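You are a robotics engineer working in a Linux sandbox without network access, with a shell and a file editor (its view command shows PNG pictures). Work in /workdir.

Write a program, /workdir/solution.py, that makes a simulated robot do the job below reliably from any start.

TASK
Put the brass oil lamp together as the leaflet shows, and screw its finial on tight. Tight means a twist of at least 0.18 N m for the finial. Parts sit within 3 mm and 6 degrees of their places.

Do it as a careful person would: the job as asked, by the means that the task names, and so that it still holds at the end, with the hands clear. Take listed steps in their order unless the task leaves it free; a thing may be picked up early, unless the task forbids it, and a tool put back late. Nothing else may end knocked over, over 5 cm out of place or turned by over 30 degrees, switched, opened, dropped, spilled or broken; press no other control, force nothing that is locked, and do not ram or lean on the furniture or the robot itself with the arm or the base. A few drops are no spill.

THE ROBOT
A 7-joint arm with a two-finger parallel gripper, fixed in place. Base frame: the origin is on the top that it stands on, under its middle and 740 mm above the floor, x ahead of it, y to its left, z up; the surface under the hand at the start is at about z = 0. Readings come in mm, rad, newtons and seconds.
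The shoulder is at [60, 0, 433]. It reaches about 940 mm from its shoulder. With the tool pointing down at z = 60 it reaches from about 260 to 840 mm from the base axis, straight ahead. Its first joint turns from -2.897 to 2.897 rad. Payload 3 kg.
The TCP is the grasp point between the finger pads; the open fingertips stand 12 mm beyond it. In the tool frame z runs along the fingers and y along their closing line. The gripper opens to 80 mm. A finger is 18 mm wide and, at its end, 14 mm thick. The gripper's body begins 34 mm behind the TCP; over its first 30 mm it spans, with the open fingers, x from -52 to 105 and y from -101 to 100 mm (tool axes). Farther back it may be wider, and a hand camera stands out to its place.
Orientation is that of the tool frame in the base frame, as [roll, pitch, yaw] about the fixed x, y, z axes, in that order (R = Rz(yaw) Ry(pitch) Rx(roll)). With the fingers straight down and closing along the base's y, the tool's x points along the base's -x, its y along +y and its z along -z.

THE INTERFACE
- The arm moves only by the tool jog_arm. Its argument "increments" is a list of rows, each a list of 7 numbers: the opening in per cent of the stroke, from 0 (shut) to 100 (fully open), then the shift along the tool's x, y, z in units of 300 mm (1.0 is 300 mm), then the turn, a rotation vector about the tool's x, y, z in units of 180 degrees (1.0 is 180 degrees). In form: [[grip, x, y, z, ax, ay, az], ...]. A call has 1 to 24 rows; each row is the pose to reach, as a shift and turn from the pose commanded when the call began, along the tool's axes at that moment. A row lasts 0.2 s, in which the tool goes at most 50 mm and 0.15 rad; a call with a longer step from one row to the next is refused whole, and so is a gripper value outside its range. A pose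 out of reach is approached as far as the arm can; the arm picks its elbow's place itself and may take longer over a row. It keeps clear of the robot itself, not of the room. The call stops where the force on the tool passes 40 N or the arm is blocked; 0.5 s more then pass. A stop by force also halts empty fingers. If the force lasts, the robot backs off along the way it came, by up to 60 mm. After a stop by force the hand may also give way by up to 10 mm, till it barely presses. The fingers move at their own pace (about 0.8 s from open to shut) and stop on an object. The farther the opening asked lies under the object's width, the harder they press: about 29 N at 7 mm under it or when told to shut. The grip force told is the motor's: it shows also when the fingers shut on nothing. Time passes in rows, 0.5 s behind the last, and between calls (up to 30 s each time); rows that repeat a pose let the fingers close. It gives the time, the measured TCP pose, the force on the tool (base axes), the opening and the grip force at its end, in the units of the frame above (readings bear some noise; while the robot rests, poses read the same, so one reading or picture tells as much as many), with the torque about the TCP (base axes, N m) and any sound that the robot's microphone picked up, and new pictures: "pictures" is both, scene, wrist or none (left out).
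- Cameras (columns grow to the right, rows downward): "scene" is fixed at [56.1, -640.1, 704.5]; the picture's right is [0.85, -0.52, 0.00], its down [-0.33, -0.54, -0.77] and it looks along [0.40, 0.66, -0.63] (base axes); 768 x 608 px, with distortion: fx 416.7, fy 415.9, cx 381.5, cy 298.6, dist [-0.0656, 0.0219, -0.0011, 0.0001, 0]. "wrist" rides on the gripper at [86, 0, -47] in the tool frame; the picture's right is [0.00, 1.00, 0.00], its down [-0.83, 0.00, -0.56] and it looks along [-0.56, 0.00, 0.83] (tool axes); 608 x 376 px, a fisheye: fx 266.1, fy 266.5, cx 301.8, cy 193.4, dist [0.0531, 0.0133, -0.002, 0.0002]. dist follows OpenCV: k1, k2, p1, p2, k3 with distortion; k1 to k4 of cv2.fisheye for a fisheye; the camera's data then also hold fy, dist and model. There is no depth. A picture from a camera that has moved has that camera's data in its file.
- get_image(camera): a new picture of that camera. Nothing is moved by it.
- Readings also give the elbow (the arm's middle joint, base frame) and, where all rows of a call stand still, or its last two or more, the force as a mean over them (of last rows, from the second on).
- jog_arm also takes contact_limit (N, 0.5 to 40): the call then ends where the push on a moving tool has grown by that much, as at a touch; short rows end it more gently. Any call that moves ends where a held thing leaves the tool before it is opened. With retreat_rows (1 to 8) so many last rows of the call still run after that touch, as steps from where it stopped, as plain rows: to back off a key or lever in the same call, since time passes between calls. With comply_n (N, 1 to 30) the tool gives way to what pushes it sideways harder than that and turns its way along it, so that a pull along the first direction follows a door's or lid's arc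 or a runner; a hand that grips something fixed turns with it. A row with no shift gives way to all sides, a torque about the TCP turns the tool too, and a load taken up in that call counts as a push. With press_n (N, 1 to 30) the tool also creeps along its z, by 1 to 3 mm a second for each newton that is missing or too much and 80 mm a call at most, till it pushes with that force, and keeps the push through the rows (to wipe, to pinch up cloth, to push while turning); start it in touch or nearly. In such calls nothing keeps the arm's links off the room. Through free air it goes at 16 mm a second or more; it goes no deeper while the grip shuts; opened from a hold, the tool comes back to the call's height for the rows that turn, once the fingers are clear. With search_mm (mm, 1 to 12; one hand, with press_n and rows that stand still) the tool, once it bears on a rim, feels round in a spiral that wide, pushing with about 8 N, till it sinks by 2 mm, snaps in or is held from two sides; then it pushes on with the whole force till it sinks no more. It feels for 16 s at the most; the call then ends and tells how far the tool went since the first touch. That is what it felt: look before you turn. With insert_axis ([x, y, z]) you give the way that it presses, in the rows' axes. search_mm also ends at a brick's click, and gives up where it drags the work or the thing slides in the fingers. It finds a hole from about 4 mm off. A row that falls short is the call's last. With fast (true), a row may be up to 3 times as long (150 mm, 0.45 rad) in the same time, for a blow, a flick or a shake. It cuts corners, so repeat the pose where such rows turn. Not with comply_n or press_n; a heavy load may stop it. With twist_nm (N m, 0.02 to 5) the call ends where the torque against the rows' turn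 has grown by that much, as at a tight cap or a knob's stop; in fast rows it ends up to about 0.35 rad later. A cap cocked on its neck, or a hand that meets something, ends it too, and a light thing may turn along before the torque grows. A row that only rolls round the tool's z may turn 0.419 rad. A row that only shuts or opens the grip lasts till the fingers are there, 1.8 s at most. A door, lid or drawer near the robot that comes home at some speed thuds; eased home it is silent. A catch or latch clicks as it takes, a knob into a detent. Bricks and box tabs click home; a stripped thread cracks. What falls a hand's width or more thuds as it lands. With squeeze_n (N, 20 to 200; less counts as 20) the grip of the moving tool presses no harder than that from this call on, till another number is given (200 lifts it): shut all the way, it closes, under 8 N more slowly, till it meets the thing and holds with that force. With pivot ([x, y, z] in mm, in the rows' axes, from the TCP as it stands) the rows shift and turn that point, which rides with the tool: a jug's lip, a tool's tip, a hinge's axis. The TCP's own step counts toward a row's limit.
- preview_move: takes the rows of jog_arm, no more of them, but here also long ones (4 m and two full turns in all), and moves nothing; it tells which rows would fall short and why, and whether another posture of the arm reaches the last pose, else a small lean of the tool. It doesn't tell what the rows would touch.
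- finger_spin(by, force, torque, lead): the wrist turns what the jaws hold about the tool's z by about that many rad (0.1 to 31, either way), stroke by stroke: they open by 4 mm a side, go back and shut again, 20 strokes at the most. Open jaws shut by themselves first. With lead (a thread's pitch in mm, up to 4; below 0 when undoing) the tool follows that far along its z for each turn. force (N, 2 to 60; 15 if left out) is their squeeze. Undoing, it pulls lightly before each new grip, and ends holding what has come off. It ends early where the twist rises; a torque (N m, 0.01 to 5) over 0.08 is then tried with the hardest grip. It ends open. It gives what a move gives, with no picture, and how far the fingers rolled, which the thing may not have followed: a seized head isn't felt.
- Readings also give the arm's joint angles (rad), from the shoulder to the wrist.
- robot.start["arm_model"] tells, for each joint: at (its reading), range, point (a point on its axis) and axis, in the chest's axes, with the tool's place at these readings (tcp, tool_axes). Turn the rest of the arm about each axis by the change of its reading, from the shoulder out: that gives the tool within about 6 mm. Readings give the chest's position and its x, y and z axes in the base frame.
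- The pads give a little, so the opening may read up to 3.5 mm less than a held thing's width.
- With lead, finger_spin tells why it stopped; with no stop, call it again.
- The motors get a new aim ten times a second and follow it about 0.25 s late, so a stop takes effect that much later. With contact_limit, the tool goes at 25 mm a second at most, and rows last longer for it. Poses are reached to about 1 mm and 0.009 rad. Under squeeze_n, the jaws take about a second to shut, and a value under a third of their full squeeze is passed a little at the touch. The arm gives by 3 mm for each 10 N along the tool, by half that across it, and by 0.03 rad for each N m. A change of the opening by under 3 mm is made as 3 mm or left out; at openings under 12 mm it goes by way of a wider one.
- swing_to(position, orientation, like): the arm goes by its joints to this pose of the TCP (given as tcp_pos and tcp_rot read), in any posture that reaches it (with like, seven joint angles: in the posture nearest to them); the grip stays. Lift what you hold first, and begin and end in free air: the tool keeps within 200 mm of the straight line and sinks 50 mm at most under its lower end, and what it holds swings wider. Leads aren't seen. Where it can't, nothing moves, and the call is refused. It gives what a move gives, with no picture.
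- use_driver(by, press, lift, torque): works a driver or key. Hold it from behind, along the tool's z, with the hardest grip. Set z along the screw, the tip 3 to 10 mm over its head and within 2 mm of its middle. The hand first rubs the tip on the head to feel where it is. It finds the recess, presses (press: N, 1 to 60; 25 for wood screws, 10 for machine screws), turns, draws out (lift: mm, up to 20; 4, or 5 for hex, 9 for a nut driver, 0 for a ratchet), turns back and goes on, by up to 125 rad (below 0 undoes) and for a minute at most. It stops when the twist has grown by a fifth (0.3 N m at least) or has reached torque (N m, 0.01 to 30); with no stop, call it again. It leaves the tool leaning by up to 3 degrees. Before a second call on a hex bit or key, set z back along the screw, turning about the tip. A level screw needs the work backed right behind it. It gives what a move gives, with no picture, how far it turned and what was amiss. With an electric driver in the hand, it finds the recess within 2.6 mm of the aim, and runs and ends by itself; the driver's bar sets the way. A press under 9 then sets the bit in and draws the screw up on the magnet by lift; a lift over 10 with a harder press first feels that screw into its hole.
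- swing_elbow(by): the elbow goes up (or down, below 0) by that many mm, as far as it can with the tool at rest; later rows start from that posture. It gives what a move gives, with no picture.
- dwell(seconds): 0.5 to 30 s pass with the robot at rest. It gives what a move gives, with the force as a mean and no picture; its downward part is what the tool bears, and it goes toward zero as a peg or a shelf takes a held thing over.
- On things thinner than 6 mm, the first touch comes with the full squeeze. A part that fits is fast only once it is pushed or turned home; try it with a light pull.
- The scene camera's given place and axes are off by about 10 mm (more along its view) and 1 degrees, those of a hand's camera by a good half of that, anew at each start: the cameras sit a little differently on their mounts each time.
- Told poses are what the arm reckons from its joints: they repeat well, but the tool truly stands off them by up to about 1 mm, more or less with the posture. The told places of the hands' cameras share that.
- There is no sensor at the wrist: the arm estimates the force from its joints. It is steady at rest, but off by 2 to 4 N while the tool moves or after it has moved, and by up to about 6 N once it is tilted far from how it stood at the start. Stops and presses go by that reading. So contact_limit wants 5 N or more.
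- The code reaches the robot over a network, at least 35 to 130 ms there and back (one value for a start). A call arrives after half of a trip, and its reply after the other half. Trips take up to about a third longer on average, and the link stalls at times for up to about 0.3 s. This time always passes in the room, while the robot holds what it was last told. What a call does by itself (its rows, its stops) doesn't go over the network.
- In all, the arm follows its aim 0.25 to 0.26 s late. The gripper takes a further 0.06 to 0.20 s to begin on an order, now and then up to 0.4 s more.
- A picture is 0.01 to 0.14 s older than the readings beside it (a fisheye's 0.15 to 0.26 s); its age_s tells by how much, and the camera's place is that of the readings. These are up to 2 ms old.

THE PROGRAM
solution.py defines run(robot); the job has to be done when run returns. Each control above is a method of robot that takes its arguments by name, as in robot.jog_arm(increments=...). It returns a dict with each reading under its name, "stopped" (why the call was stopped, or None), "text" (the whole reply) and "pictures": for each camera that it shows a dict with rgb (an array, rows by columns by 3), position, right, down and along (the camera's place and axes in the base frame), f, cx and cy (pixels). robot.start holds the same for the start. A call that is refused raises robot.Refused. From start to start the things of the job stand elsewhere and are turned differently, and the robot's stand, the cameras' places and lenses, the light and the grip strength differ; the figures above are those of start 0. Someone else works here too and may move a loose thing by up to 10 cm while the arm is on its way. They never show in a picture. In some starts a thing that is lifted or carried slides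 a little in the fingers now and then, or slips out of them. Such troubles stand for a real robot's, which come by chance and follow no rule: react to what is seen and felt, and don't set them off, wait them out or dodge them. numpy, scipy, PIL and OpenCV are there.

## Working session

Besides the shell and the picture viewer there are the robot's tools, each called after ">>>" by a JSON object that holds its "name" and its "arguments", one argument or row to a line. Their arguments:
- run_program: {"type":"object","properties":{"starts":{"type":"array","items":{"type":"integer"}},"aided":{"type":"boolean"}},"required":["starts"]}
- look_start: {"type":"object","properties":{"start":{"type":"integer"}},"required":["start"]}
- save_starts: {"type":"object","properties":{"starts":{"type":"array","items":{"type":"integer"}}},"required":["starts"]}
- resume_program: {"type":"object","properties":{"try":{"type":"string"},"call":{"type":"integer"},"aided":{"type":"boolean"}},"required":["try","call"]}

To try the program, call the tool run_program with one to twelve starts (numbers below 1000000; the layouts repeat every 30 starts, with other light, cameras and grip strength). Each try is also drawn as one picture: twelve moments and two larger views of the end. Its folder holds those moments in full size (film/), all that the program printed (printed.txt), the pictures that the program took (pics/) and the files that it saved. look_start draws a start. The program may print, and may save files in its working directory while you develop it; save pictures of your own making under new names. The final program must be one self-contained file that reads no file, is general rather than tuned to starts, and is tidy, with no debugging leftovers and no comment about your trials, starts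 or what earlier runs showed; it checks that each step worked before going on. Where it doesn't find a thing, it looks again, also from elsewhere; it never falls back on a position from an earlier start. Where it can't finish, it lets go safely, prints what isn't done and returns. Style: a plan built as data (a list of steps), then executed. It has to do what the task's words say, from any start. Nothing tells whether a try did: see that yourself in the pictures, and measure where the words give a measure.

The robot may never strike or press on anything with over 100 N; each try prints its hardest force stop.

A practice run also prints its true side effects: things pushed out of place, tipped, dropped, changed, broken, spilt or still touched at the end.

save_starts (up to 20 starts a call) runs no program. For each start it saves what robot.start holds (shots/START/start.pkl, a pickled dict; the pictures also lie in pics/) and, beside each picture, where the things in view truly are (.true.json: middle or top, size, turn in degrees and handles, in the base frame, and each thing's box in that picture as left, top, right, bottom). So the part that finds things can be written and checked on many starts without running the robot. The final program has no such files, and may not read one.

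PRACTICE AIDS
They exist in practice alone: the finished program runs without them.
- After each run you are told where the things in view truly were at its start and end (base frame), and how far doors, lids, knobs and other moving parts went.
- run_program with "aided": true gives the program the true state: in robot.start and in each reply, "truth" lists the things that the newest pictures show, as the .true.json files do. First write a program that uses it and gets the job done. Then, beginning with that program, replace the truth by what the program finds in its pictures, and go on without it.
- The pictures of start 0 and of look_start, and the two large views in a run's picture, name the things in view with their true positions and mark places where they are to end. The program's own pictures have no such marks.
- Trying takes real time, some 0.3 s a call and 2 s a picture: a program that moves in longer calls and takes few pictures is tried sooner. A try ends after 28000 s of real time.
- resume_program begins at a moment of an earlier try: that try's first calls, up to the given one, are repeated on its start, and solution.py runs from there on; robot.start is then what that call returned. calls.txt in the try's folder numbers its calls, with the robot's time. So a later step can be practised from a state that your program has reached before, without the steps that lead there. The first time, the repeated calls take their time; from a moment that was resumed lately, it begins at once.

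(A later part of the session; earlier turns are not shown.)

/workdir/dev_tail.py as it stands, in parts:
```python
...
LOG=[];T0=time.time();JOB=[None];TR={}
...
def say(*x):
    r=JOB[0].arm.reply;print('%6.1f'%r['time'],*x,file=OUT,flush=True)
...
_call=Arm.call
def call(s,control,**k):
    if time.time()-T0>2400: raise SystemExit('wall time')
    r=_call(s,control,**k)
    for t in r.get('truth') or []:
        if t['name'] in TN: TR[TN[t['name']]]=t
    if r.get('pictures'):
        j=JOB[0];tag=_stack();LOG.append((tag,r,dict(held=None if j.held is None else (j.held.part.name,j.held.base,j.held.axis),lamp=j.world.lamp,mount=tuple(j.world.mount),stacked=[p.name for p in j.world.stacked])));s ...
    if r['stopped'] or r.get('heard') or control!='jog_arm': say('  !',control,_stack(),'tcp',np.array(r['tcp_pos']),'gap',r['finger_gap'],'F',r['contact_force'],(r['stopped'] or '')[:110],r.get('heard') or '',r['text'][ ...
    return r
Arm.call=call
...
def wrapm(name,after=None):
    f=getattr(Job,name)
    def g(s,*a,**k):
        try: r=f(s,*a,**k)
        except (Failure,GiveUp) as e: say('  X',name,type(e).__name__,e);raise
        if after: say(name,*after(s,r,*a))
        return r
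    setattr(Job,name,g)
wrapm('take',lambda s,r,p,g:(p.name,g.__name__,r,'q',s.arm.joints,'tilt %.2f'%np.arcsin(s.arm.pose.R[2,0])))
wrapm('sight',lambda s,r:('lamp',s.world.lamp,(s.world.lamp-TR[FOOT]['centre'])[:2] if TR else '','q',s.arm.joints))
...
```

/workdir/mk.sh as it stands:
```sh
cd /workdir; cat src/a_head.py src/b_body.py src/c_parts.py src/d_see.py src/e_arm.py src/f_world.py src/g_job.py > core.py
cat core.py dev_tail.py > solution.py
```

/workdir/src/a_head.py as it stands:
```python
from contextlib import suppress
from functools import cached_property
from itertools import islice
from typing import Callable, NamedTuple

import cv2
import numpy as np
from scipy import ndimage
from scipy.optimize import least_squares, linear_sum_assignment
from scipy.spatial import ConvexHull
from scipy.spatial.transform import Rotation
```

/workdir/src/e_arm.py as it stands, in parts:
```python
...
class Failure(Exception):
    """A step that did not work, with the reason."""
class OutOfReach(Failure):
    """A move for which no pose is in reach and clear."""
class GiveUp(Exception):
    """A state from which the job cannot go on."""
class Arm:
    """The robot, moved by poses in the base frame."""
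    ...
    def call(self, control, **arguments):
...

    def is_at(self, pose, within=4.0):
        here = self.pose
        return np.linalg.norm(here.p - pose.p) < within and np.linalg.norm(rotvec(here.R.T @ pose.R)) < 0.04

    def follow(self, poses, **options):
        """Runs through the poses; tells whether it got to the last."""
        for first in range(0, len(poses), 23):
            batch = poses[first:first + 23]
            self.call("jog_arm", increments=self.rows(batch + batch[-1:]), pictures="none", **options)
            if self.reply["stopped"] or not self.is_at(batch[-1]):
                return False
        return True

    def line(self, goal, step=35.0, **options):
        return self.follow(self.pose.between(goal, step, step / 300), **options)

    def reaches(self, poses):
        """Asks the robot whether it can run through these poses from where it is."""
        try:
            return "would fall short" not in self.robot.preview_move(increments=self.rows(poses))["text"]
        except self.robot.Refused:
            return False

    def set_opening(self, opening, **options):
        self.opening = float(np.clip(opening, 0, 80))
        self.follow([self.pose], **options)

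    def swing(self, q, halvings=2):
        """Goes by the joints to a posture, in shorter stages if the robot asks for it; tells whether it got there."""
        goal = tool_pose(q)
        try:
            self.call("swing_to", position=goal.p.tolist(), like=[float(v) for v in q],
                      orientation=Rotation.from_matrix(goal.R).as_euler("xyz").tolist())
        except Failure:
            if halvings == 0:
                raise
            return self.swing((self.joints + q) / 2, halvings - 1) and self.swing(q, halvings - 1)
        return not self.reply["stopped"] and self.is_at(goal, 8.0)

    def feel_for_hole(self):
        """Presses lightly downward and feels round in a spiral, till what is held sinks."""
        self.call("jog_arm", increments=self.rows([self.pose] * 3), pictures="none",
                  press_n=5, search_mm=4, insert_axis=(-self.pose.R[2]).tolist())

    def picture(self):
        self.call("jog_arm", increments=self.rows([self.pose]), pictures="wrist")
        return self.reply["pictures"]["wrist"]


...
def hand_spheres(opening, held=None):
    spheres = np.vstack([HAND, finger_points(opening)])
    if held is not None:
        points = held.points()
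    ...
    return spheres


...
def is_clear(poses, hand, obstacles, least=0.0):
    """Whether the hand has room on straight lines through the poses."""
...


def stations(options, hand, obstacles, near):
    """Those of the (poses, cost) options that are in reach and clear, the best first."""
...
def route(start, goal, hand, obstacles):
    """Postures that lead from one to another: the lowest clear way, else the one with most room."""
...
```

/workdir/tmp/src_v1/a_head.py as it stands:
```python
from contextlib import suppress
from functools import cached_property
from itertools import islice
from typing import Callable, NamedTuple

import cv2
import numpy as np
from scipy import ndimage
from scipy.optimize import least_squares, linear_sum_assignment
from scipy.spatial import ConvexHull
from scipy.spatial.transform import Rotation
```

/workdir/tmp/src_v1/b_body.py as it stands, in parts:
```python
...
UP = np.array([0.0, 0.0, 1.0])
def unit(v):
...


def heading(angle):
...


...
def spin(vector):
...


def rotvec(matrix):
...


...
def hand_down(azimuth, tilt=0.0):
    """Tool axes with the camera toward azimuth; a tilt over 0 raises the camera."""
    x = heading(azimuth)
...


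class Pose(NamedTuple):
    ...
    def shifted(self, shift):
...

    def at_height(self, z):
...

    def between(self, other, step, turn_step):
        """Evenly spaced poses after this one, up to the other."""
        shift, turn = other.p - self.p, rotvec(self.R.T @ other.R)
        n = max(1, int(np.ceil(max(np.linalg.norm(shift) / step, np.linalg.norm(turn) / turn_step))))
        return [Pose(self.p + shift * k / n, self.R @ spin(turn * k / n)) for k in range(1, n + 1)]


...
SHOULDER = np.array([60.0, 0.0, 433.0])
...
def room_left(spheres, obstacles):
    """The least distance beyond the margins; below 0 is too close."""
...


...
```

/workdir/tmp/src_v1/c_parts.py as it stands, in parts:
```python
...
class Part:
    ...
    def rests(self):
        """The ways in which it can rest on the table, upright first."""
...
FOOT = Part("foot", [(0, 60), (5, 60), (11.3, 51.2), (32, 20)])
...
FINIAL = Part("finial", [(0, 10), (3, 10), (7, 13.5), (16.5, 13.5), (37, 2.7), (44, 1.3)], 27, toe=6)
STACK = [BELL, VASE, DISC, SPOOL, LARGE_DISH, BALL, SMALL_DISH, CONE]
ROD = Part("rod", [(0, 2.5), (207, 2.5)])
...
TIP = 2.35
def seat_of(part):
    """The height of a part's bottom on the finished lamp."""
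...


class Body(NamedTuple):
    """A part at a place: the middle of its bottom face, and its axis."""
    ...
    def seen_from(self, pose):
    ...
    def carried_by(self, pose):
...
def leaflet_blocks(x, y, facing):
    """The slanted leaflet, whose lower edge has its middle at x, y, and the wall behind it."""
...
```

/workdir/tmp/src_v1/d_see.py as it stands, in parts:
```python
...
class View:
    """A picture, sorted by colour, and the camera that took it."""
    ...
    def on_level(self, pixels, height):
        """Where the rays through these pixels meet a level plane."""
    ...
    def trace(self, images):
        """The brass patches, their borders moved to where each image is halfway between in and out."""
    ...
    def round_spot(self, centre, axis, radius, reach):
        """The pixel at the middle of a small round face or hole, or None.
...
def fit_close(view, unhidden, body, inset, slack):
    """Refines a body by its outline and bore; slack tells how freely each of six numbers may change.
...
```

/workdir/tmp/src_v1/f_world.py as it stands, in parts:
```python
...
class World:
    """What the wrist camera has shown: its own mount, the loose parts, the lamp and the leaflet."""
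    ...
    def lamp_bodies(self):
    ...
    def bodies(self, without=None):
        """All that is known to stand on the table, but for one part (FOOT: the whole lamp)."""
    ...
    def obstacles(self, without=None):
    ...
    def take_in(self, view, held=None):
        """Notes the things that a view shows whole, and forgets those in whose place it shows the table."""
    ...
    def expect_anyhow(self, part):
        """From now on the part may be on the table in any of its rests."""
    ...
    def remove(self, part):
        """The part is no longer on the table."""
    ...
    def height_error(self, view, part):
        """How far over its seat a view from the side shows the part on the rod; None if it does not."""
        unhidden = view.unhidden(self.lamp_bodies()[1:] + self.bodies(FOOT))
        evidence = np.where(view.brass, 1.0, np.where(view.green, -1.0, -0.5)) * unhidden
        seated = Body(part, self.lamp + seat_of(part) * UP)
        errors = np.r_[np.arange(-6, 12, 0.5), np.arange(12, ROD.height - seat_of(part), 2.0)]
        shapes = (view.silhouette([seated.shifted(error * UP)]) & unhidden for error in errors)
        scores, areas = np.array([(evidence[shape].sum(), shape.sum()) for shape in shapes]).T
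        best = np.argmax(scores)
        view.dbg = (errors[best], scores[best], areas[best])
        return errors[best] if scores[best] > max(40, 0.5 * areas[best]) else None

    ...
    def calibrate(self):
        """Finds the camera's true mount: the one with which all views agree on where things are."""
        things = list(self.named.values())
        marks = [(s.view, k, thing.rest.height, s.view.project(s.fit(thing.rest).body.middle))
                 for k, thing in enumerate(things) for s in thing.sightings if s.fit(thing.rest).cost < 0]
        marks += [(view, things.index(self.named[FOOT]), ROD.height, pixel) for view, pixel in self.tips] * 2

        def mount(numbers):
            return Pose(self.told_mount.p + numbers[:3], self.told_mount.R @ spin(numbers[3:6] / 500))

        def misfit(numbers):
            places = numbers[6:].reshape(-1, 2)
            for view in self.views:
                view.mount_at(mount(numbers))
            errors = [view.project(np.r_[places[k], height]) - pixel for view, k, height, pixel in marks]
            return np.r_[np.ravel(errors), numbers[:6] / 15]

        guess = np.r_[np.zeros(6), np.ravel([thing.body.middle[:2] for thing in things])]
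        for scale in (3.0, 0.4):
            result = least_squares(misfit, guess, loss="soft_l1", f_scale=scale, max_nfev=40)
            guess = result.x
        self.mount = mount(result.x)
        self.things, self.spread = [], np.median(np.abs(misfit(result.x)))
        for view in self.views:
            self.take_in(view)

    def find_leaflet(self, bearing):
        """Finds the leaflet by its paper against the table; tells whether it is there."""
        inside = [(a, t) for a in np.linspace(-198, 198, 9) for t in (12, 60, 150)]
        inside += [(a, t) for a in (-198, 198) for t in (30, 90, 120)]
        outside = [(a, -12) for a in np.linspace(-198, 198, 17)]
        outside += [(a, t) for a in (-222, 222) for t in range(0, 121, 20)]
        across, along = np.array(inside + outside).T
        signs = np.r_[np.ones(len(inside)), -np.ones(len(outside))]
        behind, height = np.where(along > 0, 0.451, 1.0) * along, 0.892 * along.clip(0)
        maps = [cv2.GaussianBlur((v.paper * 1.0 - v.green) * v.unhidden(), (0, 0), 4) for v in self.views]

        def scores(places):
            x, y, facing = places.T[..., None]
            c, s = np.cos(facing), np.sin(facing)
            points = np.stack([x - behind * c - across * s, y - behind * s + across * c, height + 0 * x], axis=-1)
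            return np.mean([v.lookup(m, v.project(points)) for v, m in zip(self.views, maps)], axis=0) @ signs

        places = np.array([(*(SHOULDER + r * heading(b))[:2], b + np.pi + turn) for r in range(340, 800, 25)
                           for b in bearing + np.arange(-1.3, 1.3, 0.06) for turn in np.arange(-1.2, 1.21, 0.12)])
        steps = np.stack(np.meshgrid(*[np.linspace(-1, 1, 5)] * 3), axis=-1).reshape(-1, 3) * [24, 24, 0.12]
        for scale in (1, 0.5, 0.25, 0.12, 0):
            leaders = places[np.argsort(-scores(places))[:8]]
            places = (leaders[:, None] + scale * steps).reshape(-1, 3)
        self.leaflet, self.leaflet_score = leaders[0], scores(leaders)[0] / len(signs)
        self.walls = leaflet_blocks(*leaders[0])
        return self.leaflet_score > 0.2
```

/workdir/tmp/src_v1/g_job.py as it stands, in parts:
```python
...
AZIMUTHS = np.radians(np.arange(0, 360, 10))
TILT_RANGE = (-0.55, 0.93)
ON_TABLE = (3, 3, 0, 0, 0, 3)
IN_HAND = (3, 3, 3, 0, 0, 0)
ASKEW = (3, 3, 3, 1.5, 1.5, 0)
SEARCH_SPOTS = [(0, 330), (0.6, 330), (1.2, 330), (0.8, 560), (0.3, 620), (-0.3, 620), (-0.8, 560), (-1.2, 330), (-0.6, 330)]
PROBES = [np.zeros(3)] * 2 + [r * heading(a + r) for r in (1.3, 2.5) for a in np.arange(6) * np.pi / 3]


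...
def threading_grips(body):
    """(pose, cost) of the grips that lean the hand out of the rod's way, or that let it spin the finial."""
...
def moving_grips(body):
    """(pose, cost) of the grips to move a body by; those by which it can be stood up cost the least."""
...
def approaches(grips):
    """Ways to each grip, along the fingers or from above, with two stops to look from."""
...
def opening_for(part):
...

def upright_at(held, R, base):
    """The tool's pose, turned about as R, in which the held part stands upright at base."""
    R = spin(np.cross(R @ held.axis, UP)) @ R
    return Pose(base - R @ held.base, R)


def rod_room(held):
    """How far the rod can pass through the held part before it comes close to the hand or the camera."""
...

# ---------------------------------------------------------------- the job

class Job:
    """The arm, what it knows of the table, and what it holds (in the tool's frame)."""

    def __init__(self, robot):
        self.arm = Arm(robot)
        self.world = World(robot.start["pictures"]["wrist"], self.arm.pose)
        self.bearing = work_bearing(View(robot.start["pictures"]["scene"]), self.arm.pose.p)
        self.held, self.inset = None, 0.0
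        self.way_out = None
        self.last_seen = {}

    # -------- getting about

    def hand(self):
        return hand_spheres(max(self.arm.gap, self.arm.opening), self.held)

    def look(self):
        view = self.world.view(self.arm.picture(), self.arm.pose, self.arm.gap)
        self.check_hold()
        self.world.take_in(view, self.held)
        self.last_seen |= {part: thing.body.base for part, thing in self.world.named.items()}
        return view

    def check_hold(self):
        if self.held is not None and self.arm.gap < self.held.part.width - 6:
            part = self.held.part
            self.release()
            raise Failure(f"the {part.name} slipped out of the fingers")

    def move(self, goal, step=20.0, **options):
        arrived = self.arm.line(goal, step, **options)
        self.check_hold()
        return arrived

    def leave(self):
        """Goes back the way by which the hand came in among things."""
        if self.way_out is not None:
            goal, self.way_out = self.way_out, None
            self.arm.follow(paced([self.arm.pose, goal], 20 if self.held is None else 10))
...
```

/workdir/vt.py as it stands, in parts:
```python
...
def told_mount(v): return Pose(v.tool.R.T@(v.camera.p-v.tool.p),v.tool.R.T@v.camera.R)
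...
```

```bash
cd /workdir && python - <<'E'
p='/workdir/src/g_job.py';s=open(p).read()
head=s[:s.index('# ---------------------------------------------------------------- the job')]
head=head.replace("PROBES = [np.zeros(3)] * 2 + [r * heading(a + r) for r in (1.3, 2.5) for a in np.arange(6) * np.pi / 3]\n","")
head=head.replace("SEARCH_SPOTS = [(0, 330), (0.6, 330), (1.2, 330), (0.8, 560), (0.3, 620), (-0.3, 620), (-0.8, 560), (-1.2, 330), (-0.6, 330)]\n",
"SEARCH_SPOTS = [(0, 330), (0.6, 330), (1.2, 330), (0.8, 560), (0.3, 620), (-0.3, 620), (-0.8, 560),\n                (-1.2, 330), (-0.6, 330)]\n")
body='''# ---------------------------------------------------------------- the job

class Job:
    """The arm, what it knows of the table, and what it holds (in the tool's frame)."""

    def __init__(self, robot):
        self.arm = Arm(robot)
        self.world = World(robot.start["pictures"]["wrist"], self.arm.pose)
        self.bearing = work_bearing(View(robot.start["pictures"]["scene"]), self.arm.pose.p)
        self.held, self.inset = None, 0.0
        self.way_out, self.visited = None, []
        self.last_seen = {}
        self.twist = 0.0

    # -------- getting about

    def hand(self):
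        return hand_spheres(self.arm.gap, self.held)

    def look(self):
        view = self.world.view(self.arm.picture(), self.arm.pose, self.arm.gap)
        self.check_hold()
        self.world.take_in(view, self.held)
        self.last_seen |= {part: thing.body.base for part, thing in self.world.named.items()}
        return view

    def check_hold(self):
        if self.held is not None and self.arm.gap < self.held.part.width - 6:
            part = self.held.part
            self.release()
            raise Failure(f"the {part.name} slipped out of the fingers")

    def move(self, goal, step=20.0, **options):
        arrived = self.arm.line(goal, step, **options)
        self.check_hold()
        return arrived

    def leave(self):
        """Goes back the way by which the hand came in among things."""
        if self.way_out is not None:
            goal, self.way_out = self.way_out, None
            self.move(goal, 20 if self.held is None else 12)

    def travel(self, goal):
        for q in route(self.arm.joints, goal, self.hand(), self.world.obstacles()):
            arrived = self.arm.swing(q)
            self.check_hold()
            if not arrived:
                raise Failure("the arm does not get where it should")

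    def visit(self, options, without=None):
        """Goes to the first pose of the best (poses, cost) option that is in reach and clear; gives its poses.

        Options like those that were already used in this step come later.
        """
        options = [(poses, cost + 0.3 * sum(map(poses[-1].is_like, self.visited))) for poses, cost in options]
        for station in stations(options, self.hand(), self.world.obstacles(without), self.arm.joints)[:12:3]:
            with suppress(OutOfReach):
                self.travel(station.q)
                if len(station.poses) == 1 or self.arm.reaches(station.poses[1:]):
                    self.visited.append(station.poses[-1])
                    return station.poses
        raise OutOfReach("no pose for it is in reach and clear")

    def camera_over(self, spot, R, height):
        return Pose(spot - R @ self.world.mount.p, R).at_height(height)

    def look_down_on(self, spot, height, turn=0.0):
        """Looks from straight over a spot; turn is how far the camera should stand from the arm's side."""
        azimuth = bearing_of(spot) + np.pi + turn
        self.visit([([self.camera_over(spot, hand_down(azimuth + more, tilt), height)], 0.3 * more ** 2 - 0.1 * tilt)
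                    for more in np.arange(-0.9, 1.0, 0.3) for tilt in (-0.2, 0.1, 0.3, 0.5)])
        return self.look()

    # -------- finding things

    def survey(self):
        """Looks over the table from high up, further round each time till the foot and the leaflet are seen."""
        arm, world = self.arm, self.world
        arm.line(arm.pose.at_height(400))
        sweep = np.array([-0.7, 0, 0.7]) * (1 if bearing_of(arm.pose.p) < self.bearing else -1)
        for turns in (sweep, [1.4, 0.35, -0.35, -1.4]):
            for bearing in self.bearing + np.array(turns):
                pose = Pose(SHOULDER + 400 * heading(bearing), hand_down(bearing + np.pi, 0.25)).at_height(400)
                with suppress(OutOfReach):
                    self.visit([([pose], 0.0)])
                    world.views.append(self.look())
            if FOOT in world.named:
                world.calibrate()
                if world.find_leaflet(self.bearing):
                    return

    def is_surveyed(self):
        return FOOT in self.world.named and bool(self.world.walls)

    def calibrate(self):
        """Looks down on the rod from three sides, to learn how the camera sits on the hand."""
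        world = self.world
        for turn in (-1.5, 0.0, 1.5):
            with suppress(OutOfReach):
                view = self.look_down_on(self.find(FOOT).base, 245, turn)
                world.views.append(view)
                tip = view.round_spot(self.find(FOOT).base + ROD.height * UP, UP, TIP, 11)
                world.tips += [] if tip is None else [(view, tip)]
        self.find(FOOT)
        if world.calibrate() < 0.6 and len(world.tips) >= 2:
            world.lamp = self.find(FOOT).base
            world.remove(FOOT)
            self.search(lambda: len(world.named) == len(world.rests))

    def is_calibrated(self):
        return self.world.lamp is not None

    def search(self, found, first=()):
        """Looks down on one spot of the table after the other, till found() is true."""
        spots = [SHOULDER + reach * heading(self.bearing + turn) for turn, reach in SEARCH_SPOTS]
        for spot in [*first, *spots]:
            if found():
                return
            with suppress(OutOfReach):
                self.look_down_on(spot, 260)

    def find(self, part):
        """Where a part is on the table; it is looked for if that is not known."""
        world = self.world
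        if part not in world.named:
            world.expect_anyhow(part)
            self.search(lambda: part in world.named, [self.last_seen[part]] if part in self.last_seen else [])
        if part not in world.named:
            raise Failure(f"the {part.name} is nowhere to be seen")
        return world.named[part].body

    # -------- picking up and putting down

    def take(self, part, grips):
        """Picks a part up by one of grips(body), unless it is no longer where and as it had been seen."""
        arm, world = self.arm, self.world
        body = self.find(part)
        arm.set_opening(opening_for(part))
        poses = self.visit(approaches(grips(body)), part)
        self.way_out = poses[0]
        for stop in range(2):
            view = self.look()
            seen = world.named[part].body if part in world.named else None
            if seen is None or np.linalg.norm(seen.middle - body.middle) > 10 or seen.axis @ body.axis < 0.95:
                return self.leave()
            close = fit_close(view, view.unhidden(world.bodies(part)), seen, 0.0, ON_TABLE)
            if close.fits and unit(view.camera.p - seen.middle)[2] > 0.45:
                poses, body = [pose.shifted(close.body.middle - body.middle) for pose in poses], close.body
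            if not is_clear(poses[stop:], self.hand(), world.obstacles(part), -2.0):
                return self.leave()
            if not (self.move(poses[1]) if stop == 0 else self.move(poses[2], 5, contact_limit=8)):
                raise Failure(f"the fingers met something on their way to the {part.name}")

        arm.set_opening(0, squeeze_n=60)
        view = world.view(arm.picture(), arm.pose, arm.gap)
        close = fit_close(view, view.unhidden(world.bodies(part)), body, 0.0, ON_TABLE)
        gripped = close.body if close.fits else body
        if abs(arm.gap - part.width + 0.6) > 2.5 or np.linalg.norm(gripped.middle - body.middle) > 4:
            arm.set_opening(opening_for(part))
            raise Failure(f"the fingers did not close on the {part.name} as they should")
        self.held, self.inset = gripped.seen_from(arm.pose), close.inset
        world.remove(part)
        self.leave()

    def release(self):
        part = self.held.part
        self.last_seen[part] = self.held.carried_by(self.arm.pose).base
        self.held = None
        self.world.expect_anyhow(part)
        self.arm.set_opening(opening_for(part))

    def feel_out(self, view):
        """Measures anew how the held part sits in the fingers."""
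        body, unhidden = self.held.carried_by(view.tool), view.unhidden(self.world.bodies())
        close = fit_close(view, unhidden, body, self.inset, ASKEW)
        if close.body.axis @ body.axis > np.cos(0.09):
            close = fit_close(view, unhidden, body, self.inset, IN_HAND)
        if close.fits:
            self.held = close.body.seen_from(view.tool)

    def is_handy(self, station):
        """Whether the held part, if set down at this station, is easy to pick up again."""
        body = self.held.carried_by(station.poses[1])
        if body.axis[2] > np.cos(body.part.tipping):
            grips = threading_grips(Body(body.part, body.middle * [1, 1, 0]))[::9]
        else:
            grips = sorted(moving_grips(body), key=lambda grip: grip[1])[:2]
        found = stations(approaches(grips), hand_spheres(opening_for(body.part)), self.world.obstacles(), station.q)
        return bool(found) and found[0].cost < 0.45

    def put_down(self):
        """Sets the held part on a free spot, as nearly upright as the hand can turn it."""
        arm, world, hand = self.arm, self.world, self.hand()
        upright = upright_tilt(self.held)
        tilt = np.clip(upright, *TILT_RANGE)
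        if self.held.part is FINIAL and abs(upright - tilt) > FINIAL.tipping - 0.05:
            tilt = np.arcsin(arm.pose.R[2, 0])
        height = 1.5 - (hand[:, :3] @ hand_down(0.0, tilt)[2] - hand[:, 3]).min()
        spots = [SHOULDER * [1, 1, 0] + reach * heading(self.bearing + turn)
                 for reach in (340, 400, 460, 520) for turn in np.arange(-1.2, 1.21, 0.15)]
        spots = sorted(filter(world.is_free, spots), key=lambda spot: np.linalg.norm(spot - arm.pose.p))[:8]
        turns = [hand_down(azimuth, tilt) for azimuth in AZIMUTHS[::3]]
        downs = [Pose(spot - R @ self.held.middle, R).at_height(height) for spot in spots for R in turns]
        found = stations([([down.shifted(50 * UP), down, down.shifted(-60 * down.R[:, 2])],
                           np.linalg.norm(down.p - arm.pose.p) / 3000) for down in downs],
                         hand, world.obstacles(), arm.joints)
        best = list(islice(filter(self.is_handy, found), 4)) or found[:4]
        _, down, self.way_out = self.visit([(station.poses, 0.0) for station in best])
        self.move(down.shifted(4 * UP), 10)
        self.move(down.shifted(-2.5 * UP), 0.8, contact_limit=5)
        self.release()
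        self.leave()
        self.look()

    def fetch(self, part):
        """Gets a part into the hand, upright; it is first stood up or moved if it cannot be gripped so."""
        if self.held is not None:
            self.put_down()
        for _ in range(8):
            if not self.find(part).is_upright:
                self.stand_up(part)
                continue
            try:
                self.take(part, threading_grips)
            except OutOfReach:
                self.stand_up(part)
            if self.held is not None:
                return
        raise Failure(f"the {part.name} could not be picked up")

    def stand_up(self, part):
        self.take(part, moving_grips)
        if self.held is not None:
            self.put_down()

    # -------- at the lamp

    def over_rod(self, R, height):
        return upright_at(self.held, R, self.world.lamp + height * UP)

    def held_height(self):
        return self.held.carried_by(self.arm.pose).base[2]

    def lowest_on_rod(self):
        seat = seat_of(self.held.part)
        return seat if self.held.part is FINIAL else max(seat + 0.5, ROD.height - rod_room(self.held))

    def sight(self):
        """Holds the camera straight over the rod, to measure its tip and the held part; gives the hand's axes."""
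        world = self.world
        for _ in range(4):
            tilt, points = upright_tilt(self.held), self.held.points()
            past = next(t for t in tilt - np.arange(0, 3, 0.05)
                        if ((points - world.mount.p) @ hand_down(0.0, t)[0]).max() < -9)
            height = ROD.height + 22 - (points @ hand_down(0.0, past)[2]).min()
            levels = (ROD.height + 22, self.lowest_on_rod())
            poses = self.visit([([self.camera_over(world.lamp, hand_down(azimuth, past), height),
                                  *(self.over_rod(hand_down(azimuth, tilt), level) for level in levels)], 0.0)
                                for azimuth in AZIMUTHS], FOOT)
            lamp, view = world.lamp, self.look()
            self.feel_out(view)
            tip = view.round_spot(lamp + ROD.height * UP, UP, TIP, 7)
            if tip is not None and np.array_equal(lamp, world.lamp):
                world.lamp = view.on_level(tip, ROD.height) * [1, 1, 0]
                if abs(upright_tilt(self.held) - tilt) < 0.08:
                    return poses[1].R
        raise Failure("the tip of the rod is not seen")

    def enter(self):
        """Brings the held part's bore over the rod's tip."""
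        part = self.held.part
        for _ in range(3):
            R = self.sight()
            if abs(self.held.axis[1]) > 0.15 or (part is FINIAL and abs(upright_tilt(self.held)) > 0.15):
                raise Failure(f"the {part.name} sits askew in the fingers")
            self.way_out = self.over_rod(R, ROD.height + 22)
            self.move(self.way_out, 10)
            self.move(self.over_rod(R, ROD.height + 4), 5)
            if part is not FINIAL:
                self.move(self.over_rod(R, ROD.height - 7), 1.0, contact_limit=6)
            if self.held_height() > ROD.height - 5:
                self.arm.feel_for_hole()
                self.check_hold()
            aside = self.held.carried_by(self.arm.pose).base - self.world.lamp
            if aside[2] < ROD.height - 3 and np.hypot(*aside[:2]) < 5:
                self.way_out = self.way_out.shifted(aside * [1, 1, 0])
                return
            self.leave()
        raise Failure(f"the {part.name} does not go onto the rod")

    def thread(self, part):
        """Slides a part down the rod as far as the hand can go with it, and lets it go."""
        self.fetch(part)
        self.enter()
        for _ in range(2):
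            if self.move(self.arm.pose.shifted((self.lowest_on_rod() - self.held_height()) * UP), 5, contact_limit=8):
                break
        self.release()

    def start_thread(self, part):
        self.fetch(part)
        self.enter()
        self.held = None
        self.world.expect_anyhow(part)
        self.arm.turn_in(6.0)

    def screw_tight(self, part):
        """Spins the finial down its thread, and then twists it with the hardest grip."""
        arm = self.arm
        seated = Body(part, self.world.lamp + seat_of(part) * UP)
        arm.set_opening(opening_for(part))
        self.way_out, grip = self.visit([([grip.shifted(50 * UP), grip], cost)
                                         for grip, cost in threading_grips(seated)], FOOT)
        loose = self.twist < TIGHT / 2
        self.move(grip.shifted(25 * UP), 10)
        if not self.move(grip.shifted(4.0 * loose * UP), 4, contact_limit=8):
            raise Failure(f"the fingers met something on their way to the {part.name}")
        for _ in range(5 * loose):
            stopped = arm.turn_in(14.0)
            arm.line(arm.pose.at_height(grip.p[2] if stopped else max(grip.p[2], arm.pose.p[2])), 3)
            if stopped:
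                break
        self.twist = np.mean([arm.wrench(opening_for(part)) for _ in range(6)])

    def sits_at(self, part, lowest, highest):
        """Looks from the side, and from other sides if need be, whether a part sits this far over its seat."""
        world = self.world
        if self.held is not None or part in world.named:
            return False
        middle = world.lamp + (seat_of(part) + part.height / 2) * UP
        options = []
        for azimuth in AZIMUTHS[::2]:
            R, camera = hand_down(azimuth, -0.35), middle + 190 * heading(azimuth) + 75 * UP
            behind = np.c_[middle + np.linspace(0.2, 2.5, 12)[:, None] * (middle - camera), np.zeros(12)]
            options.append(([Pose(camera - R @ world.mount.p, R)], 0.1 * (room_left(behind, world.walls[:1]) < 0)))
        self.arm.set_opening(80)
        for _ in range(3):
            self.visit(options)
            error = world.height_error(self.look(), part)
            if part in world.named:
                return False
            if error is not None and lowest <= error <= highest:
                world.remove(part)
                return True
        return False

    def is_seated(self, part):
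        seated = self.sits_at(part, -3, 3)
        self.world.stacked += [part] * seated
        return seated

    def is_on_thread(self, part):
        on_thread = self.sits_at(part, -3, 9)
        self.world.stacked += [part] * on_thread
        return on_thread

    def is_tight(self, part):
        return self.twist >= TIGHT and self.sits_at(part, -3, 3)

    def let_go(self):
        """Leaves the hand empty and clear, as far as that can be done."""
        self.arm.calls_left = 80
        for act in (self.leave, lambda: self.held is None or self.put_down(), self.leave):
            with suppress(Failure, GiveUp):
                act()


def bearing_of(point):
    return np.arctan2(point[1], point[0] - SHOULDER[0])


def work_bearing(scene, fallback):
    """The way from the shoulder to the brass that the fixed camera shows on the table."""
    places = [scene.on_level(blob.edge.mean(axis=0), 10) for blob in scene.blobs if blob.on_table.mean() > 0.6]
    return bearing_of(np.mean([p for p in places if np.linalg.norm(p - SHOULDER) < 1000] or [fallback], axis=0))


# ---------------------------------------------------------------- the plan

class Step(NamedTuple):
    text: str
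    action: Callable
    check: Callable
    arguments: tuple = ()


PLAN = [
    Step("find the lamp's foot and the leaflet", Job.survey, Job.is_surveyed),
    Step("measure the camera and find the parts", Job.calibrate, Job.is_calibrated),
    *(Step(f"put the {part.name} on the rod", Job.thread, Job.is_seated, (part,)) for part in STACK),
    Step("start the finial on its thread", Job.start_thread, Job.is_on_thread, (FINIAL,)),
    Step("screw the finial tight", Job.screw_tight, Job.is_tight, (FINIAL,)),
]
ATTEMPTS = 6


def carry_out(job, step):
    job.visited.clear()
    for _ in range(ATTEMPTS):
        try:
            step.action(job, *step.arguments)
        except Failure as failure:
            print(f"{step.text}: {failure}")
        with suppress(Failure):
            job.leave()
            if step.check(job, *step.arguments):
                return
    raise GiveUp(f"it did not work in {ATTEMPTS} attempts")


def run(robot):
    job = Job(robot)
    for number, step in enumerate(PLAN):
        try:
            carry_out(job, step)
        except GiveUp as reason:
            job.let_go()
            print(f"Stopped, as {reason}. Not done: " + "; ".join(rest.text for rest in PLAN[number:]))
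            return
    print(f"The lamp is put together, and its finial takes a twist of about {job.twist:.2f} N m.")
'''
head=head.replace('''def upright_at(held''','''def upright_tilt(held):
    """The hand's tilt at which the held part stands upright."""
    return np.arctan2(held.axis[0], -held.axis[2])


def upright_at(held''')
head=head.replace("TILT_RANGE =","TIGHT = 0.18\nTILT_RANGE =")
open(p,'w').write(head+body)

p='/workdir/src/e_arm.py';s=open(p).read()
s=s.replace('''    def picture(self):''','''    def turn_in(self, angle):
        """Spins what is between the fingers down its thread; tells whether it came to a stop."""
        self.call("finger_spin", by=angle, lead=1.0, force=15, torque=0.25)
        self.opening = self.gap
        return bool(self.reply["stopped"])

    def wrench(self, opening):
        """One tightening stroke with the hardest grip; gives the twist that it took."""
        start = self.pose
        self.set_opening(0, squeeze_n=200)
        self.follow(start.between(Pose(start.p, start.R @ spin([0, 0, 0.15])), 2, 0.025))
        twisted = self.reply["moment"][2]
        self.set_opening(opening)
        twist = twisted - self.reply["moment"][2]
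        self.line(start)
        return twist

    def picture(self):''')
open(p,'w').write(s)

p='/workdir/src/b_body.py';s=open(p).read()
s=s.replace('''    def between(self, other''','''    def is_like(self, other, shift=70.0, turn=0.6):
        return np.linalg.norm(self.p - other.p) < shift and np.linalg.norm(rotvec(self.R.T @ other.R)) < turn

    def between(self, other''')
open(p,'w').write(s)
p='/workdir/src/e_arm.py';s=open(p).read()
s=s.replace('''    def is_at(self, pose, within=4.0):
        here = self.pose
        return np.linalg.norm(here.p - pose.p) < within and np.linalg.norm(rotvec(here.R.T @ pose.R)) < 0.04

''','').replace("not self.is_at(batch[-1])","not self.pose.is_like(batch[-1], 4.0, 0.04)").replace("self.is_at(goal, 8.0)","self.pose.is_like(goal, 8.0, 0.06)")
open(p,'w').write(s)

p='/workdir/src/f_world.py';s=open(p).read()
s=s.replace('''        self.things, self.spread = [], np.median(np.abs(misfit(result.x)))
        for view in self.views:
            self.take_in(view)
''','''        self.things, spread = [], np.median(np.abs(misfit(result.x)))
        for view in self.views:
            self.take_in(view)
        return spread
''').replace('''"""Finds the camera's true mount: the one with which all views agree on where things are."""''','''"""Finds the camera's mount with which the views agree best on where things are; gives their spread (pixels)."""''')
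s=s.replace('''        self.leaflet, self.leaflet_score = leaders[0], scores(leaders)[0] / len(signs)
        self.walls = leaflet_blocks(*leaders[0])
        return self.leaflet_score > 0.2''','''        if scores(leaders)[0] > 0.2 * len(signs):
            self.walls = leaflet_blocks(*leaders[0])
        return bool(self.walls)''')
s=s.replace('''        unhidden = view.unhidden(self.lamp_bodies()[1:] + self.bodies(FOOT))
''','''        unhidden = view.unhidden([body for body in self.bodies() if body.part not in (ROD, part)])
''')
open(p,'w').write(s)
E
grep -n "stacked" src/*.py
```

```text
src/f_world.py:39:        self.lamp, self.stacked, self.tips = None, [], []
src/f_world.py:49:        return [Body(ROD, self.lamp)] + [Body(p, self.lamp + seat_of(p) * UP) for p in [FOOT] + self.stacked]
src/g_job.py:426:        self.world.stacked += [part] * seated
src/g_job.py:431:        self.world.stacked += [part] * on_thread
```

```bash
cd /workdir && python - <<'E'
p='/workdir/src/g_job.py';s=open(p).read()
s=s.replace('''                break
        self.release()

    def start_thread''','''                break
        if self.held_height() > ROD.height - 15:
            raise Failure(f"the {part.name} does not slide down the rod")
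        self.release()

    def start_thread''')
open(p,'w').write(s)
p='/workdir/dev_tail.py';s=open(p).read()
s=s[:s.index("wrapm('take'")]+'''wrapm('take',lambda s,r,p,g:(p.name,g.__name__,s.held is not None,'q',s.arm.joints,'tilt %.2f'%np.arcsin(s.arm.pose.R[2,0]),'gap',s.arm.gap,'N',s.arm.reply['finger_force']))
wrapm('sight',lambda s,r:('lamp',s.world.lamp,(s.world.lamp-TR[FOOT]['centre'])[:2] if TR else '','q',s.arm.joints))
wrapm('enter',lambda s,r:(s.held.carried_by(s.arm.pose).base-s.world.lamp,))
wrapm('sits_at',lambda s,r,p,*a:(p.name,r,'real %.0f'%(time.time()-T0),'q',s.arm.joints))
wrapm('put_down',lambda s,r:([(p.name,t.body.middle,t.body.axis) for p,t in s.world.named.items() if len(s.world.rests[p])>1],))
wrapm('search',lambda s,r,*a:([p.name for p in s.world.named],));wrapm('visit');wrapm('check_hold');wrapm('travel')
_wc=World.calibrate
def wc(s):
    r=_wc(s);say('calibrate',s.mount.p-s.told_mount.p,'spread %.2f'%r,'tips',len(s.tips),'things',len(s.things),'named',len(s.named));return r
World.calibrate=wc
_wr=Arm.wrench
def wr(s,o):
    r=_wr(s,o);say('  wrench %.2f'%r);return r
Arm.wrench=wr
_sw=Arm.swing
def sw(s,q,*a):
    r=_sw(s,q,*a)
    if not r or np.abs(s.joints-q).max()>0.15: say('  ! swing off',r,q,s.joints)
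    return r
Arm.swing=sw
_init=Job.__init__
def init(s,robot): _init(s,robot);JOB[0]=s
Job.__init__=init
_run=run
def run(robot):
    try: _run(robot)
    finally: pickle.dump(LOG,open('log.pkl','wb'))
'''
s=s.replace("or control!='jog_arm': say","or control=='finger_spin': say").replace(""",r['text'][-230:].replace('\\n','|') if control=='finger_spin' else '')""",""",r.get('fingers rolled',''))""")
s=s.replace("""        j=JOB[0];tag""","""        j=JOB[0];tag""")
s=s.replace("""    r=_call(s,control,**k)
""","""    try: r=_call(s,control,**k)
    except Failure as e: say('  ! refused',e);raise
""")
open(p,'w').write(s)
E
sh mk.sh; python -c "import core"; sed -n 12,26p dev_tail.py
```

```text
_call=Arm.call
def call(s,control,**k):
    if time.time()-T0>2400: raise SystemExit('wall time')
    try: r=_call(s,control,**k)
    except Failure as e: say('  ! refused',e);raise
    for t in r.get('truth') or []:
        if t['name'] in TN: TR[TN[t['name']]]=t
    if r.get('pictures'):
        j=JOB[0];tag=_stack();LOG.append((tag,r,dict(held=None if j.held is None else (j.held.part.name,j.held.base,j.held.axis),lamp=j.world.lamp,mount=tuple(j.world.mount),stacked=[p.name for p in j.world.stacked])));say('  pic',len(LOG)-1,tag,'tcp',np.array(r['tcp_pos']),'gap',r['finger_gap'])
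    if r['stopped'] or r.get('heard') or control=='finger_spin': say('  !',control,_stack(),'tcp',np.array(r['tcp_pos']),'gap',r['finger_gap'],'F',r['contact_force'],(r['stopped'] or '')[:110],r.get('heard') or '',r.get('fingers rolled',''))
    return r
Arm.call=call
def err(b):
    t=TR.get(b.part);return '' if t is None else 'err %s tilt %s'%(b.middle-t['centre'],t['tilt'])
_fc=fit_close
```

>>> {"name": "run_program", "arguments": {
  "starts": [12,14],
  "aided": true
}}

```text
start 12: the program ran to its end; ended at 737 s after 298 calls; force stops 0; side effects: none; picture: runs/023_start12/film.png
truly, at the start (base frame, mm): lamp foot middle [476.0, 79.0, 103.0], turned -153.0 degrees; bell piece middle [280.0, -8.0, 9.0], turned -168.0 degrees; vase piece middle [731.0, 270.0, 15.0], turned -6.0 degrees; disc piece middle [322.0, -103.0, 6.0], turned -146.0 degrees; spool piece middle [566.0, 196.0, 12.0], turned -32.0 degrees; large oil dish middle [168.0, -223.0, 13.0], turned -146.0 degrees; ball piece middle [527.0, 289.0, 10.0], turned 103.0 degrees; small oil dish middle [312.0, 131.0, 11.0], turned -60.0 degrees; cone piece middle [373.0, -21.0, 6.0], turned 38.0 degrees; finial middle [338.0, 323.0, 14.0], turned -177.0 degrees; leaflet middle [678.0, -82.0, 133.0], turned -138.0 degrees
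truly, at the end (base frame, mm): lamp foot middle [472.0, 85.0, 103.0], turned -160.0 degrees; bell piece middle [472.0, 85.0, 41.0], turned -166.0 degrees; vase piece middle [472.0, 86.0, 65.0], turned -84.0 degrees; disc piece middle [472.0, 85.0, 86.0], turned -123.0 degrees; large oil dish middle [472.0, 85.0, 129.0], turned -124.0 degrees; ball piece middle [472.0, 85.0, 152.0], turned 25.0 degrees; small oil dish middle [472.0, 85.0, 173.0], turned -109.0 degrees; cone piece middle [472.0, 85.0, 190.0], turned 90.0 degrees; finial middle [472.0, 85.0, 218.0], turned -80.0 degrees; leaflet middle [678.0, -82.0, 133.0], turned -138.0 degrees
screw the finial tight: no pose for it is in reach and clear
screw the finial tight: no pose for it is in reach and clear
screw the finial tight: no pose for it is in reach and clear
screw the finial tight: no pose for it is in reach and clear
screw the finial tight: no pose for it is in reach and clear
Stopped, as it did not work in 6 attempts. Not done: screw the finial tight

start 14: the program ran to its end; ended at 712 s after 317 calls; force stops 0; side effects: none; picture: runs/023_start14/film.png
truly, at the start (base frame, mm): lamp foot middle [665.0, 275.0, 103.0], turned -74.0 degrees; bell piece middle [285.0, 53.0, 9.0], turned -133.0 degrees; vase piece middle [673.0, 100.0, 15.0], turned -123.0 degrees; disc piece middle [199.0, -169.0, 6.0], turned 44.0 degrees; spool piece middle [602.0, 148.0, 12.0], turned 105.0 degrees; large oil dish middle [478.0, -29.0, 13.0], turned 65.0 degrees; ball piece middle [400.0, 265.0, 10.0], turned -114.0 degrees; small oil dish middle [414.0, 97.0, 11.0], turned -177.0 degrees; cone piece middle [359.0, -101.0, 6.0], turned -105.0 degrees; finial middle [554.0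, 95.0, 14.0], turned -60.0 degrees; leaflet middle [774.0, -28.0, 133.0], turned -139.0 degrees
truly, at the end (base frame, mm): lamp foot middle [665.0, 275.0, 103.0], turned -74.0 degrees; bell piece middle [665.0, 275.0, 41.0], turned -53.0 degrees; vase piece middle [665.0, 275.0, 65.0], turned -133.0 degrees; disc piece middle [665.0, 275.0, 86.0], turned -161.0 degrees; large oil dish middle [665.0, 275.0, 129.0], turned 119.0 degrees; ball piece middle [665.0, 275.0, 152.0], turned -145.0 degrees; small oil dish middle [665.0, 275.0, 173.0], turned -158.0 degrees; cone piece middle [665.0, 275.0, 190.0], turned -33.0 degrees; finial middle [665.0, 275.0, 218.0], turned 46.0 degrees; leaflet middle [774.0, -28.0, 133.0], turned -139.0 degrees
The lamp is put together, and its finial takes a twist of about 0.19 N m.
```

```bash
cd /workdir; cat > tr.sh <<'E'
# usage: tr.sh run  -> compact trace
grep -v "  pic " /workdir/runs/$1/trace.txt | awk '!/    close/ || /False/ || /lean [1-9]/' | cut -c1-${2:-190}
E
sh tr.sh 023_start12
```

```text
  11.3 calibrate [-0.5  2.2 -0.1] spread 0.11 tips 0 things 9 named 9
  19.3   ! swing off True [-0.7  0.1  0.6  2.5  0.6  0.8  0.8] [-0.6  0.1  0.5  2.5  0.6  0.8  0.8]
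  28.6 calibrate [-1.9 -1.9 -0.8] spread 0.15 tips 3 things 10 named 10
  28.6 search ['spool', 'ball', 'disc', 'bell', 'vase', 'finial', 'cone', 'small dish', 'large dish']
  40.8   ! swing off True [ 0.  -0.  -0.   2.5 -0.   1.4 -0. ] [ 0.3 -0.  -0.4  2.5 -0.   1.4 -0. ]
  53.8 take bell threading_grips True q [-0.   0.5 -0.   2.5 -0.   0.9 -0. ] tilt 0.72 gap 39.1 N 23.7
  58.9     close bell moved [-0.1 -0.1 -2. ] lean 2.4 inset -1.25 True n 75 bore 1 res 0.22 err [ 0.3  0.7 -2.4] tilt 0
  58.9 sight lamp [475.4  79.    0. ] [-0.6  0. ] q [0.2 0.4 0.  2.  0.  1.5 0. ]
  66.2 enter [  0.2   0.3 199.7]
  82.3     height bell 0.0 [  0. 432. 512.] [475.0, 79.0, 41.0]
  82.3 sits_at bell True real 85 q [-0.7  0.6  0.5  2.5  0.2  0.3 -2.2]
 105.1 take vase threading_grips True q [ 1.2  1.1 -0.7  1.7 -0.2  0.5 -1.4] tilt 0.72 gap 35.2 N 24.4
 108.5     close vase moved [ 0.  -0.1 -0.4] lean 1.5 inset -0.14 True n 54 bore 1 res 0.25 err [ 0.4  0.4 -0.4] tilt 0
 108.5 sight lamp [475.6  78.7   0. ] [-0.4 -0.3] q [ 1.   0.3 -0.5  2.2 -0.4  1.2 -0.6]
 115.1 enter [ -0.   -0.1 200.1]
 131.4     height vase -0.5 [ -0.5 268.  391. ] [476.0, 79.0, 65.0]
 131.4 sits_at vase True real 135 q [-0.1  0.6  0.1  2.1  0.1  0.8 -2.8]
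 156.5 take disc threading_grips True q [-0.2  0.5 -0.1  2.3 -0.   1.  -0.1] tilt 0.72 gap 45.5 N 24.2
 162.5     close disc moved [-0.  -0.1 -1.9] lean 2.3 inset -1.52 True n 65 bore 1 res 0.32 err [ 1.   0.7 -1.3] tilt 3
 162.5 sight lamp [475.  80.   0.] [-1.  1.] q [ 0.3  0.4 -0.1  2.  -0.1  1.4 -0.1]
 169.5 enter [  0.6  -0.5 200. ]
 170.9   ! jog_arm thread>move tcp [476.2  80.  208.1] gap 45.5 F [-2.2, -2.1, -1.6] stopped in row 4: the force on the tool changed by as much as was asked; the commanded pose now lies on t
 186.4     height disc 2.0 [   2.  764. 1008.] [476.0, 79.0, 86.0]
 186.4 sits_at disc True real 186 q [-0.5  0.4  0.4  2.4  0.2  0.6 -2.4]
 211.1 take spool threading_grips True q [ 1.3  0.8 -0.6  2.  -0.3  0.8 -0.9] tilt 0.72 gap 23.5 N 23.9
 214.2 sight lamp [475.4  78.8   0. ] [-0.6 -0.2] q [ 0.7  0.4 -0.3  2.1 -0.2  1.3 -0.4]
 221.2 enter [ -0.4  -0.1 200.6]
 235.6     height spool -1.0 [ -1. 166. 249.] [475.0, 79.0, 104.0]
 235.6 sits_at spool True real 243 q [-0.5  0.4  0.4  2.4  0.2  0.6 -2.4]
 258.1 take large dish threading_grips True q [-1.   0.5 -0.1  2.4  0.   1.  -0.1] tilt 0.72 gap 21.9 N 24.0
 265.7     close large dish moved [-3.5  2.  -0.5] lean 14.0 inset 0.50 True n 70 bore 1 res 0.44 err [-3.4  2.  -0.3] tilt 17
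 269.2     close large dish moved [4.1 0.8 0.1] lean 14.5 inset 0.50 True n 88 bore 1 res 0.20 err [-0.1  0.2 -0.9] tilt 17
 273.3 sight lamp [475.5  79.    0. ] [-0.5  0. ] q [-0.3  0.2  0.3  2.2  0.2  1.   0.5]
 281.1 enter [ -0.5  -0.4 199.5]
 296.0     height large dish 2.0 [   2. 4780. 5250.] [476.0, 79.0, 129.0]
 296.0 sits_at large dish True real 297 q [-0.5  0.3  0.4  2.4  0.2  0.7 -2.4]
 318.3 take ball threading_grips True q [ 1.4  0.9 -0.6  1.9 -0.3  0.8 -0.9] tilt 0.72 gap 29.2 N 24.4
 321.7     close ball moved [ 0.2  0.2 -1.3] lean 2.0 inset -0.14 True n 78 bore 1 res 0.20 err [ 0.4  0.3 -1.5] tilt 0
 321.7 sight lamp [475.5  78.8   0. ] [-0.5 -0.2] q [ 0.7  0.4 -0.3  2.1 -0.2  1.3 -0.4]
 328.7 enter [  0.1  -0.5 199.7]
 341.0     height ball 3.0 [  3. 428. 602.] [475.0, 79.0, 152.0]
 341.0 sits_at ball True real 333 q [-0.5  0.3  0.4  2.4  0.3  0.7 -2.4]
 362.6 take small dish threading_grips True q [ 0.9  0.5 -0.2  2.3 -0.1  1.  -0.2] tilt 0.72 gap 21.4 N 24.7
 365.6     close small dish moved [ 0.2 -0.1 -0.2] lean 1.1 inset 0.23 True n 75 bore 1 res 0.20 err [-0.3 -0.6 -0.4] tilt 9
 365.6 sight lamp [476.3  78.4   0. ] [ 0.3 -0.6] q [ 0.3  0.3 -0.1  2.1 -0.   1.3 -0.1]
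 372.8 enter [ -0.1   0.3 199.9]
 384.6     height small dish 2.0 [   2.  2405.5 2620. ] [476.0, 79.0, 173.0]
 384.6 sits_at small dish True real 368 q [-0.4  0.2  0.3  2.4  0.3  0.8 -2.4]
 392.6   ! swing off True [-1.2  0.   0.7  2.5  0.5  1.3  0.4] [-0.8  0.   0.3  2.5  0.5  1.3  0.4]
 395.2     close cone moved [ 0.4 -0.5 -0. ] lean 0.0 inset 0.00 False n 0 bore 1 res 0.00 err [ 0.3 -0.2 -0. ] tilt 0
 405.6 take cone threading_grips True q [-1.   0.6  0.5  2.5  0.3  0.8  0.5] tilt 0.72 gap 29.0 N 23.7
 409.3 sight lamp [475.2  79.    0. ] [-0.8 -0. ] q [-0.   0.4  0.1  2.   0.1  1.4  0.2]
 416.1 enter [ -0.1  -0.1 200.1]
 427.2     height cone 2.0 [  2. 441. 621.] [475.0, 79.0, 190.0]
 427.2 sits_at cone True real 402 q [-0.4  0.2  0.3  2.4  0.3  0.8 -2.4]
 437.4   ! swing off True [ 1.9  0.6 -0.7  2.8  0.1 -0.2  1.1] [ 1.9  0.5 -0.7  2.8  0.3 -0.2  1. ]
 449.4 take finial moving_grips True q [ 1.9  0.5 -0.6  2.8  0.3 -0.2  0.9] tilt -0.40 gap 26.7 N 24.0
 458.9   ! jog_arm start_thread>fetch>stand_up>put_down>move tcp [283.  261.1  20.4] gap 26.7 F [-2.0, -2.8, 0.2] stopped in row 7: the force on the tool changed by as much as was asked; the
 462.3 put_down []
 465.5 search ['finial']
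 481.1 take finial threading_grips True q [ 0.8  0.2  0.   2.9 -0.1  0.1  0. ] tilt -0.00 gap 26.5 N 24.2
 484.2 sight lamp [475.7  79.4   0. ] [-0.3  0.4] q [ 0.2  0.2 -0.   2.4  0.   0.6  0. ]
 494.4   ! jog_arm start_thread>enter tcp [475.8  79.  220.4] gap 26.5 F [-2.0, -0.7, -0.4] stopped in row 3: it sank and bears again, or is held from two sides; the commanded pose is now th
 494.4 enter [ -0.1  -0.6 202.4]
 522.4   ! finger_spin start_thread tcp [475.4  79.  218.7] gap 41.6 F [-0.1, 0.5, -0.8]   6.004
 530.6     height finial 7.5 [   7.5 1233.5 1292. ] [476.0, 79.0, 223.0]
 530.6 sits_at finial True real 501 q [-0.4  0.1  0.3  2.4  0.3  0.9 -2.4]
 589.6   ! finger_spin screw_tight tcp [475.9  79.6 214.9] gap 41.6 F [-0.8, -0.7, 0.4]   13.998
 642.2   ! finger_spin screw_tight tcp [475.5  79.2 212.3] gap 41.4 F [-0.9, -0.9, -1.4]   13.998
 678.5   ! finger_spin screw_tight tcp [475.6  79.1 212.8] gap 41.4 F [-1.3, 1.3, -0.2] the twist at the wrist rose to the torque asked for  3.822
 685.1   wrench 0.12
 690.9   wrench 0.12
 696.9   wrench 0.12
 703.1   wrench 0.18
 709.9   wrench 0.16
 716.5   wrench 0.10
 727.8   X travel OutOfReach no clear way leads there
 727.8   X travel OutOfReach no clear way leads there
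 727.8   X travel OutOfReach no clear way leads there
 727.8   X travel OutOfReach no clear way leads there
 727.8   X visit OutOfReach no pose for it is in reach and clear
 730.0   X travel OutOfReach no clear way leads there
 730.0   X travel OutOfReach no clear way leads there
 730.0   X travel OutOfReach no clear way leads there
 730.0   X travel OutOfReach no clear way leads there
 730.0   X visit OutOfReach no pose for it is in reach and clear
 732.0   X travel OutOfReach no clear way leads there
 732.0   X travel OutOfReach no clear way leads there
 732.0   X travel OutOfReach no clear way leads there
 732.0   X travel OutOfReach no clear way leads there
 732.0   X visit OutOfReach no pose for it is in reach and clear
 734.5   X travel OutOfReach no clear way leads there
 734.5   X travel OutOfReach no clear way leads there
 734.5   X travel OutOfReach no clear way leads there
 734.5   X travel OutOfReach no clear way leads there
 734.5   X visit OutOfReach no pose for it is in reach and clear
 737.1   X travel OutOfReach no clear way leads there
 737.1   X travel OutOfReach no clear way leads there
 737.1   X travel OutOfReach no clear way leads there
 737.1   X travel OutOfReach no clear way leads there
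 737.1   X visit OutOfReach no pose for it is in reach and clear
```

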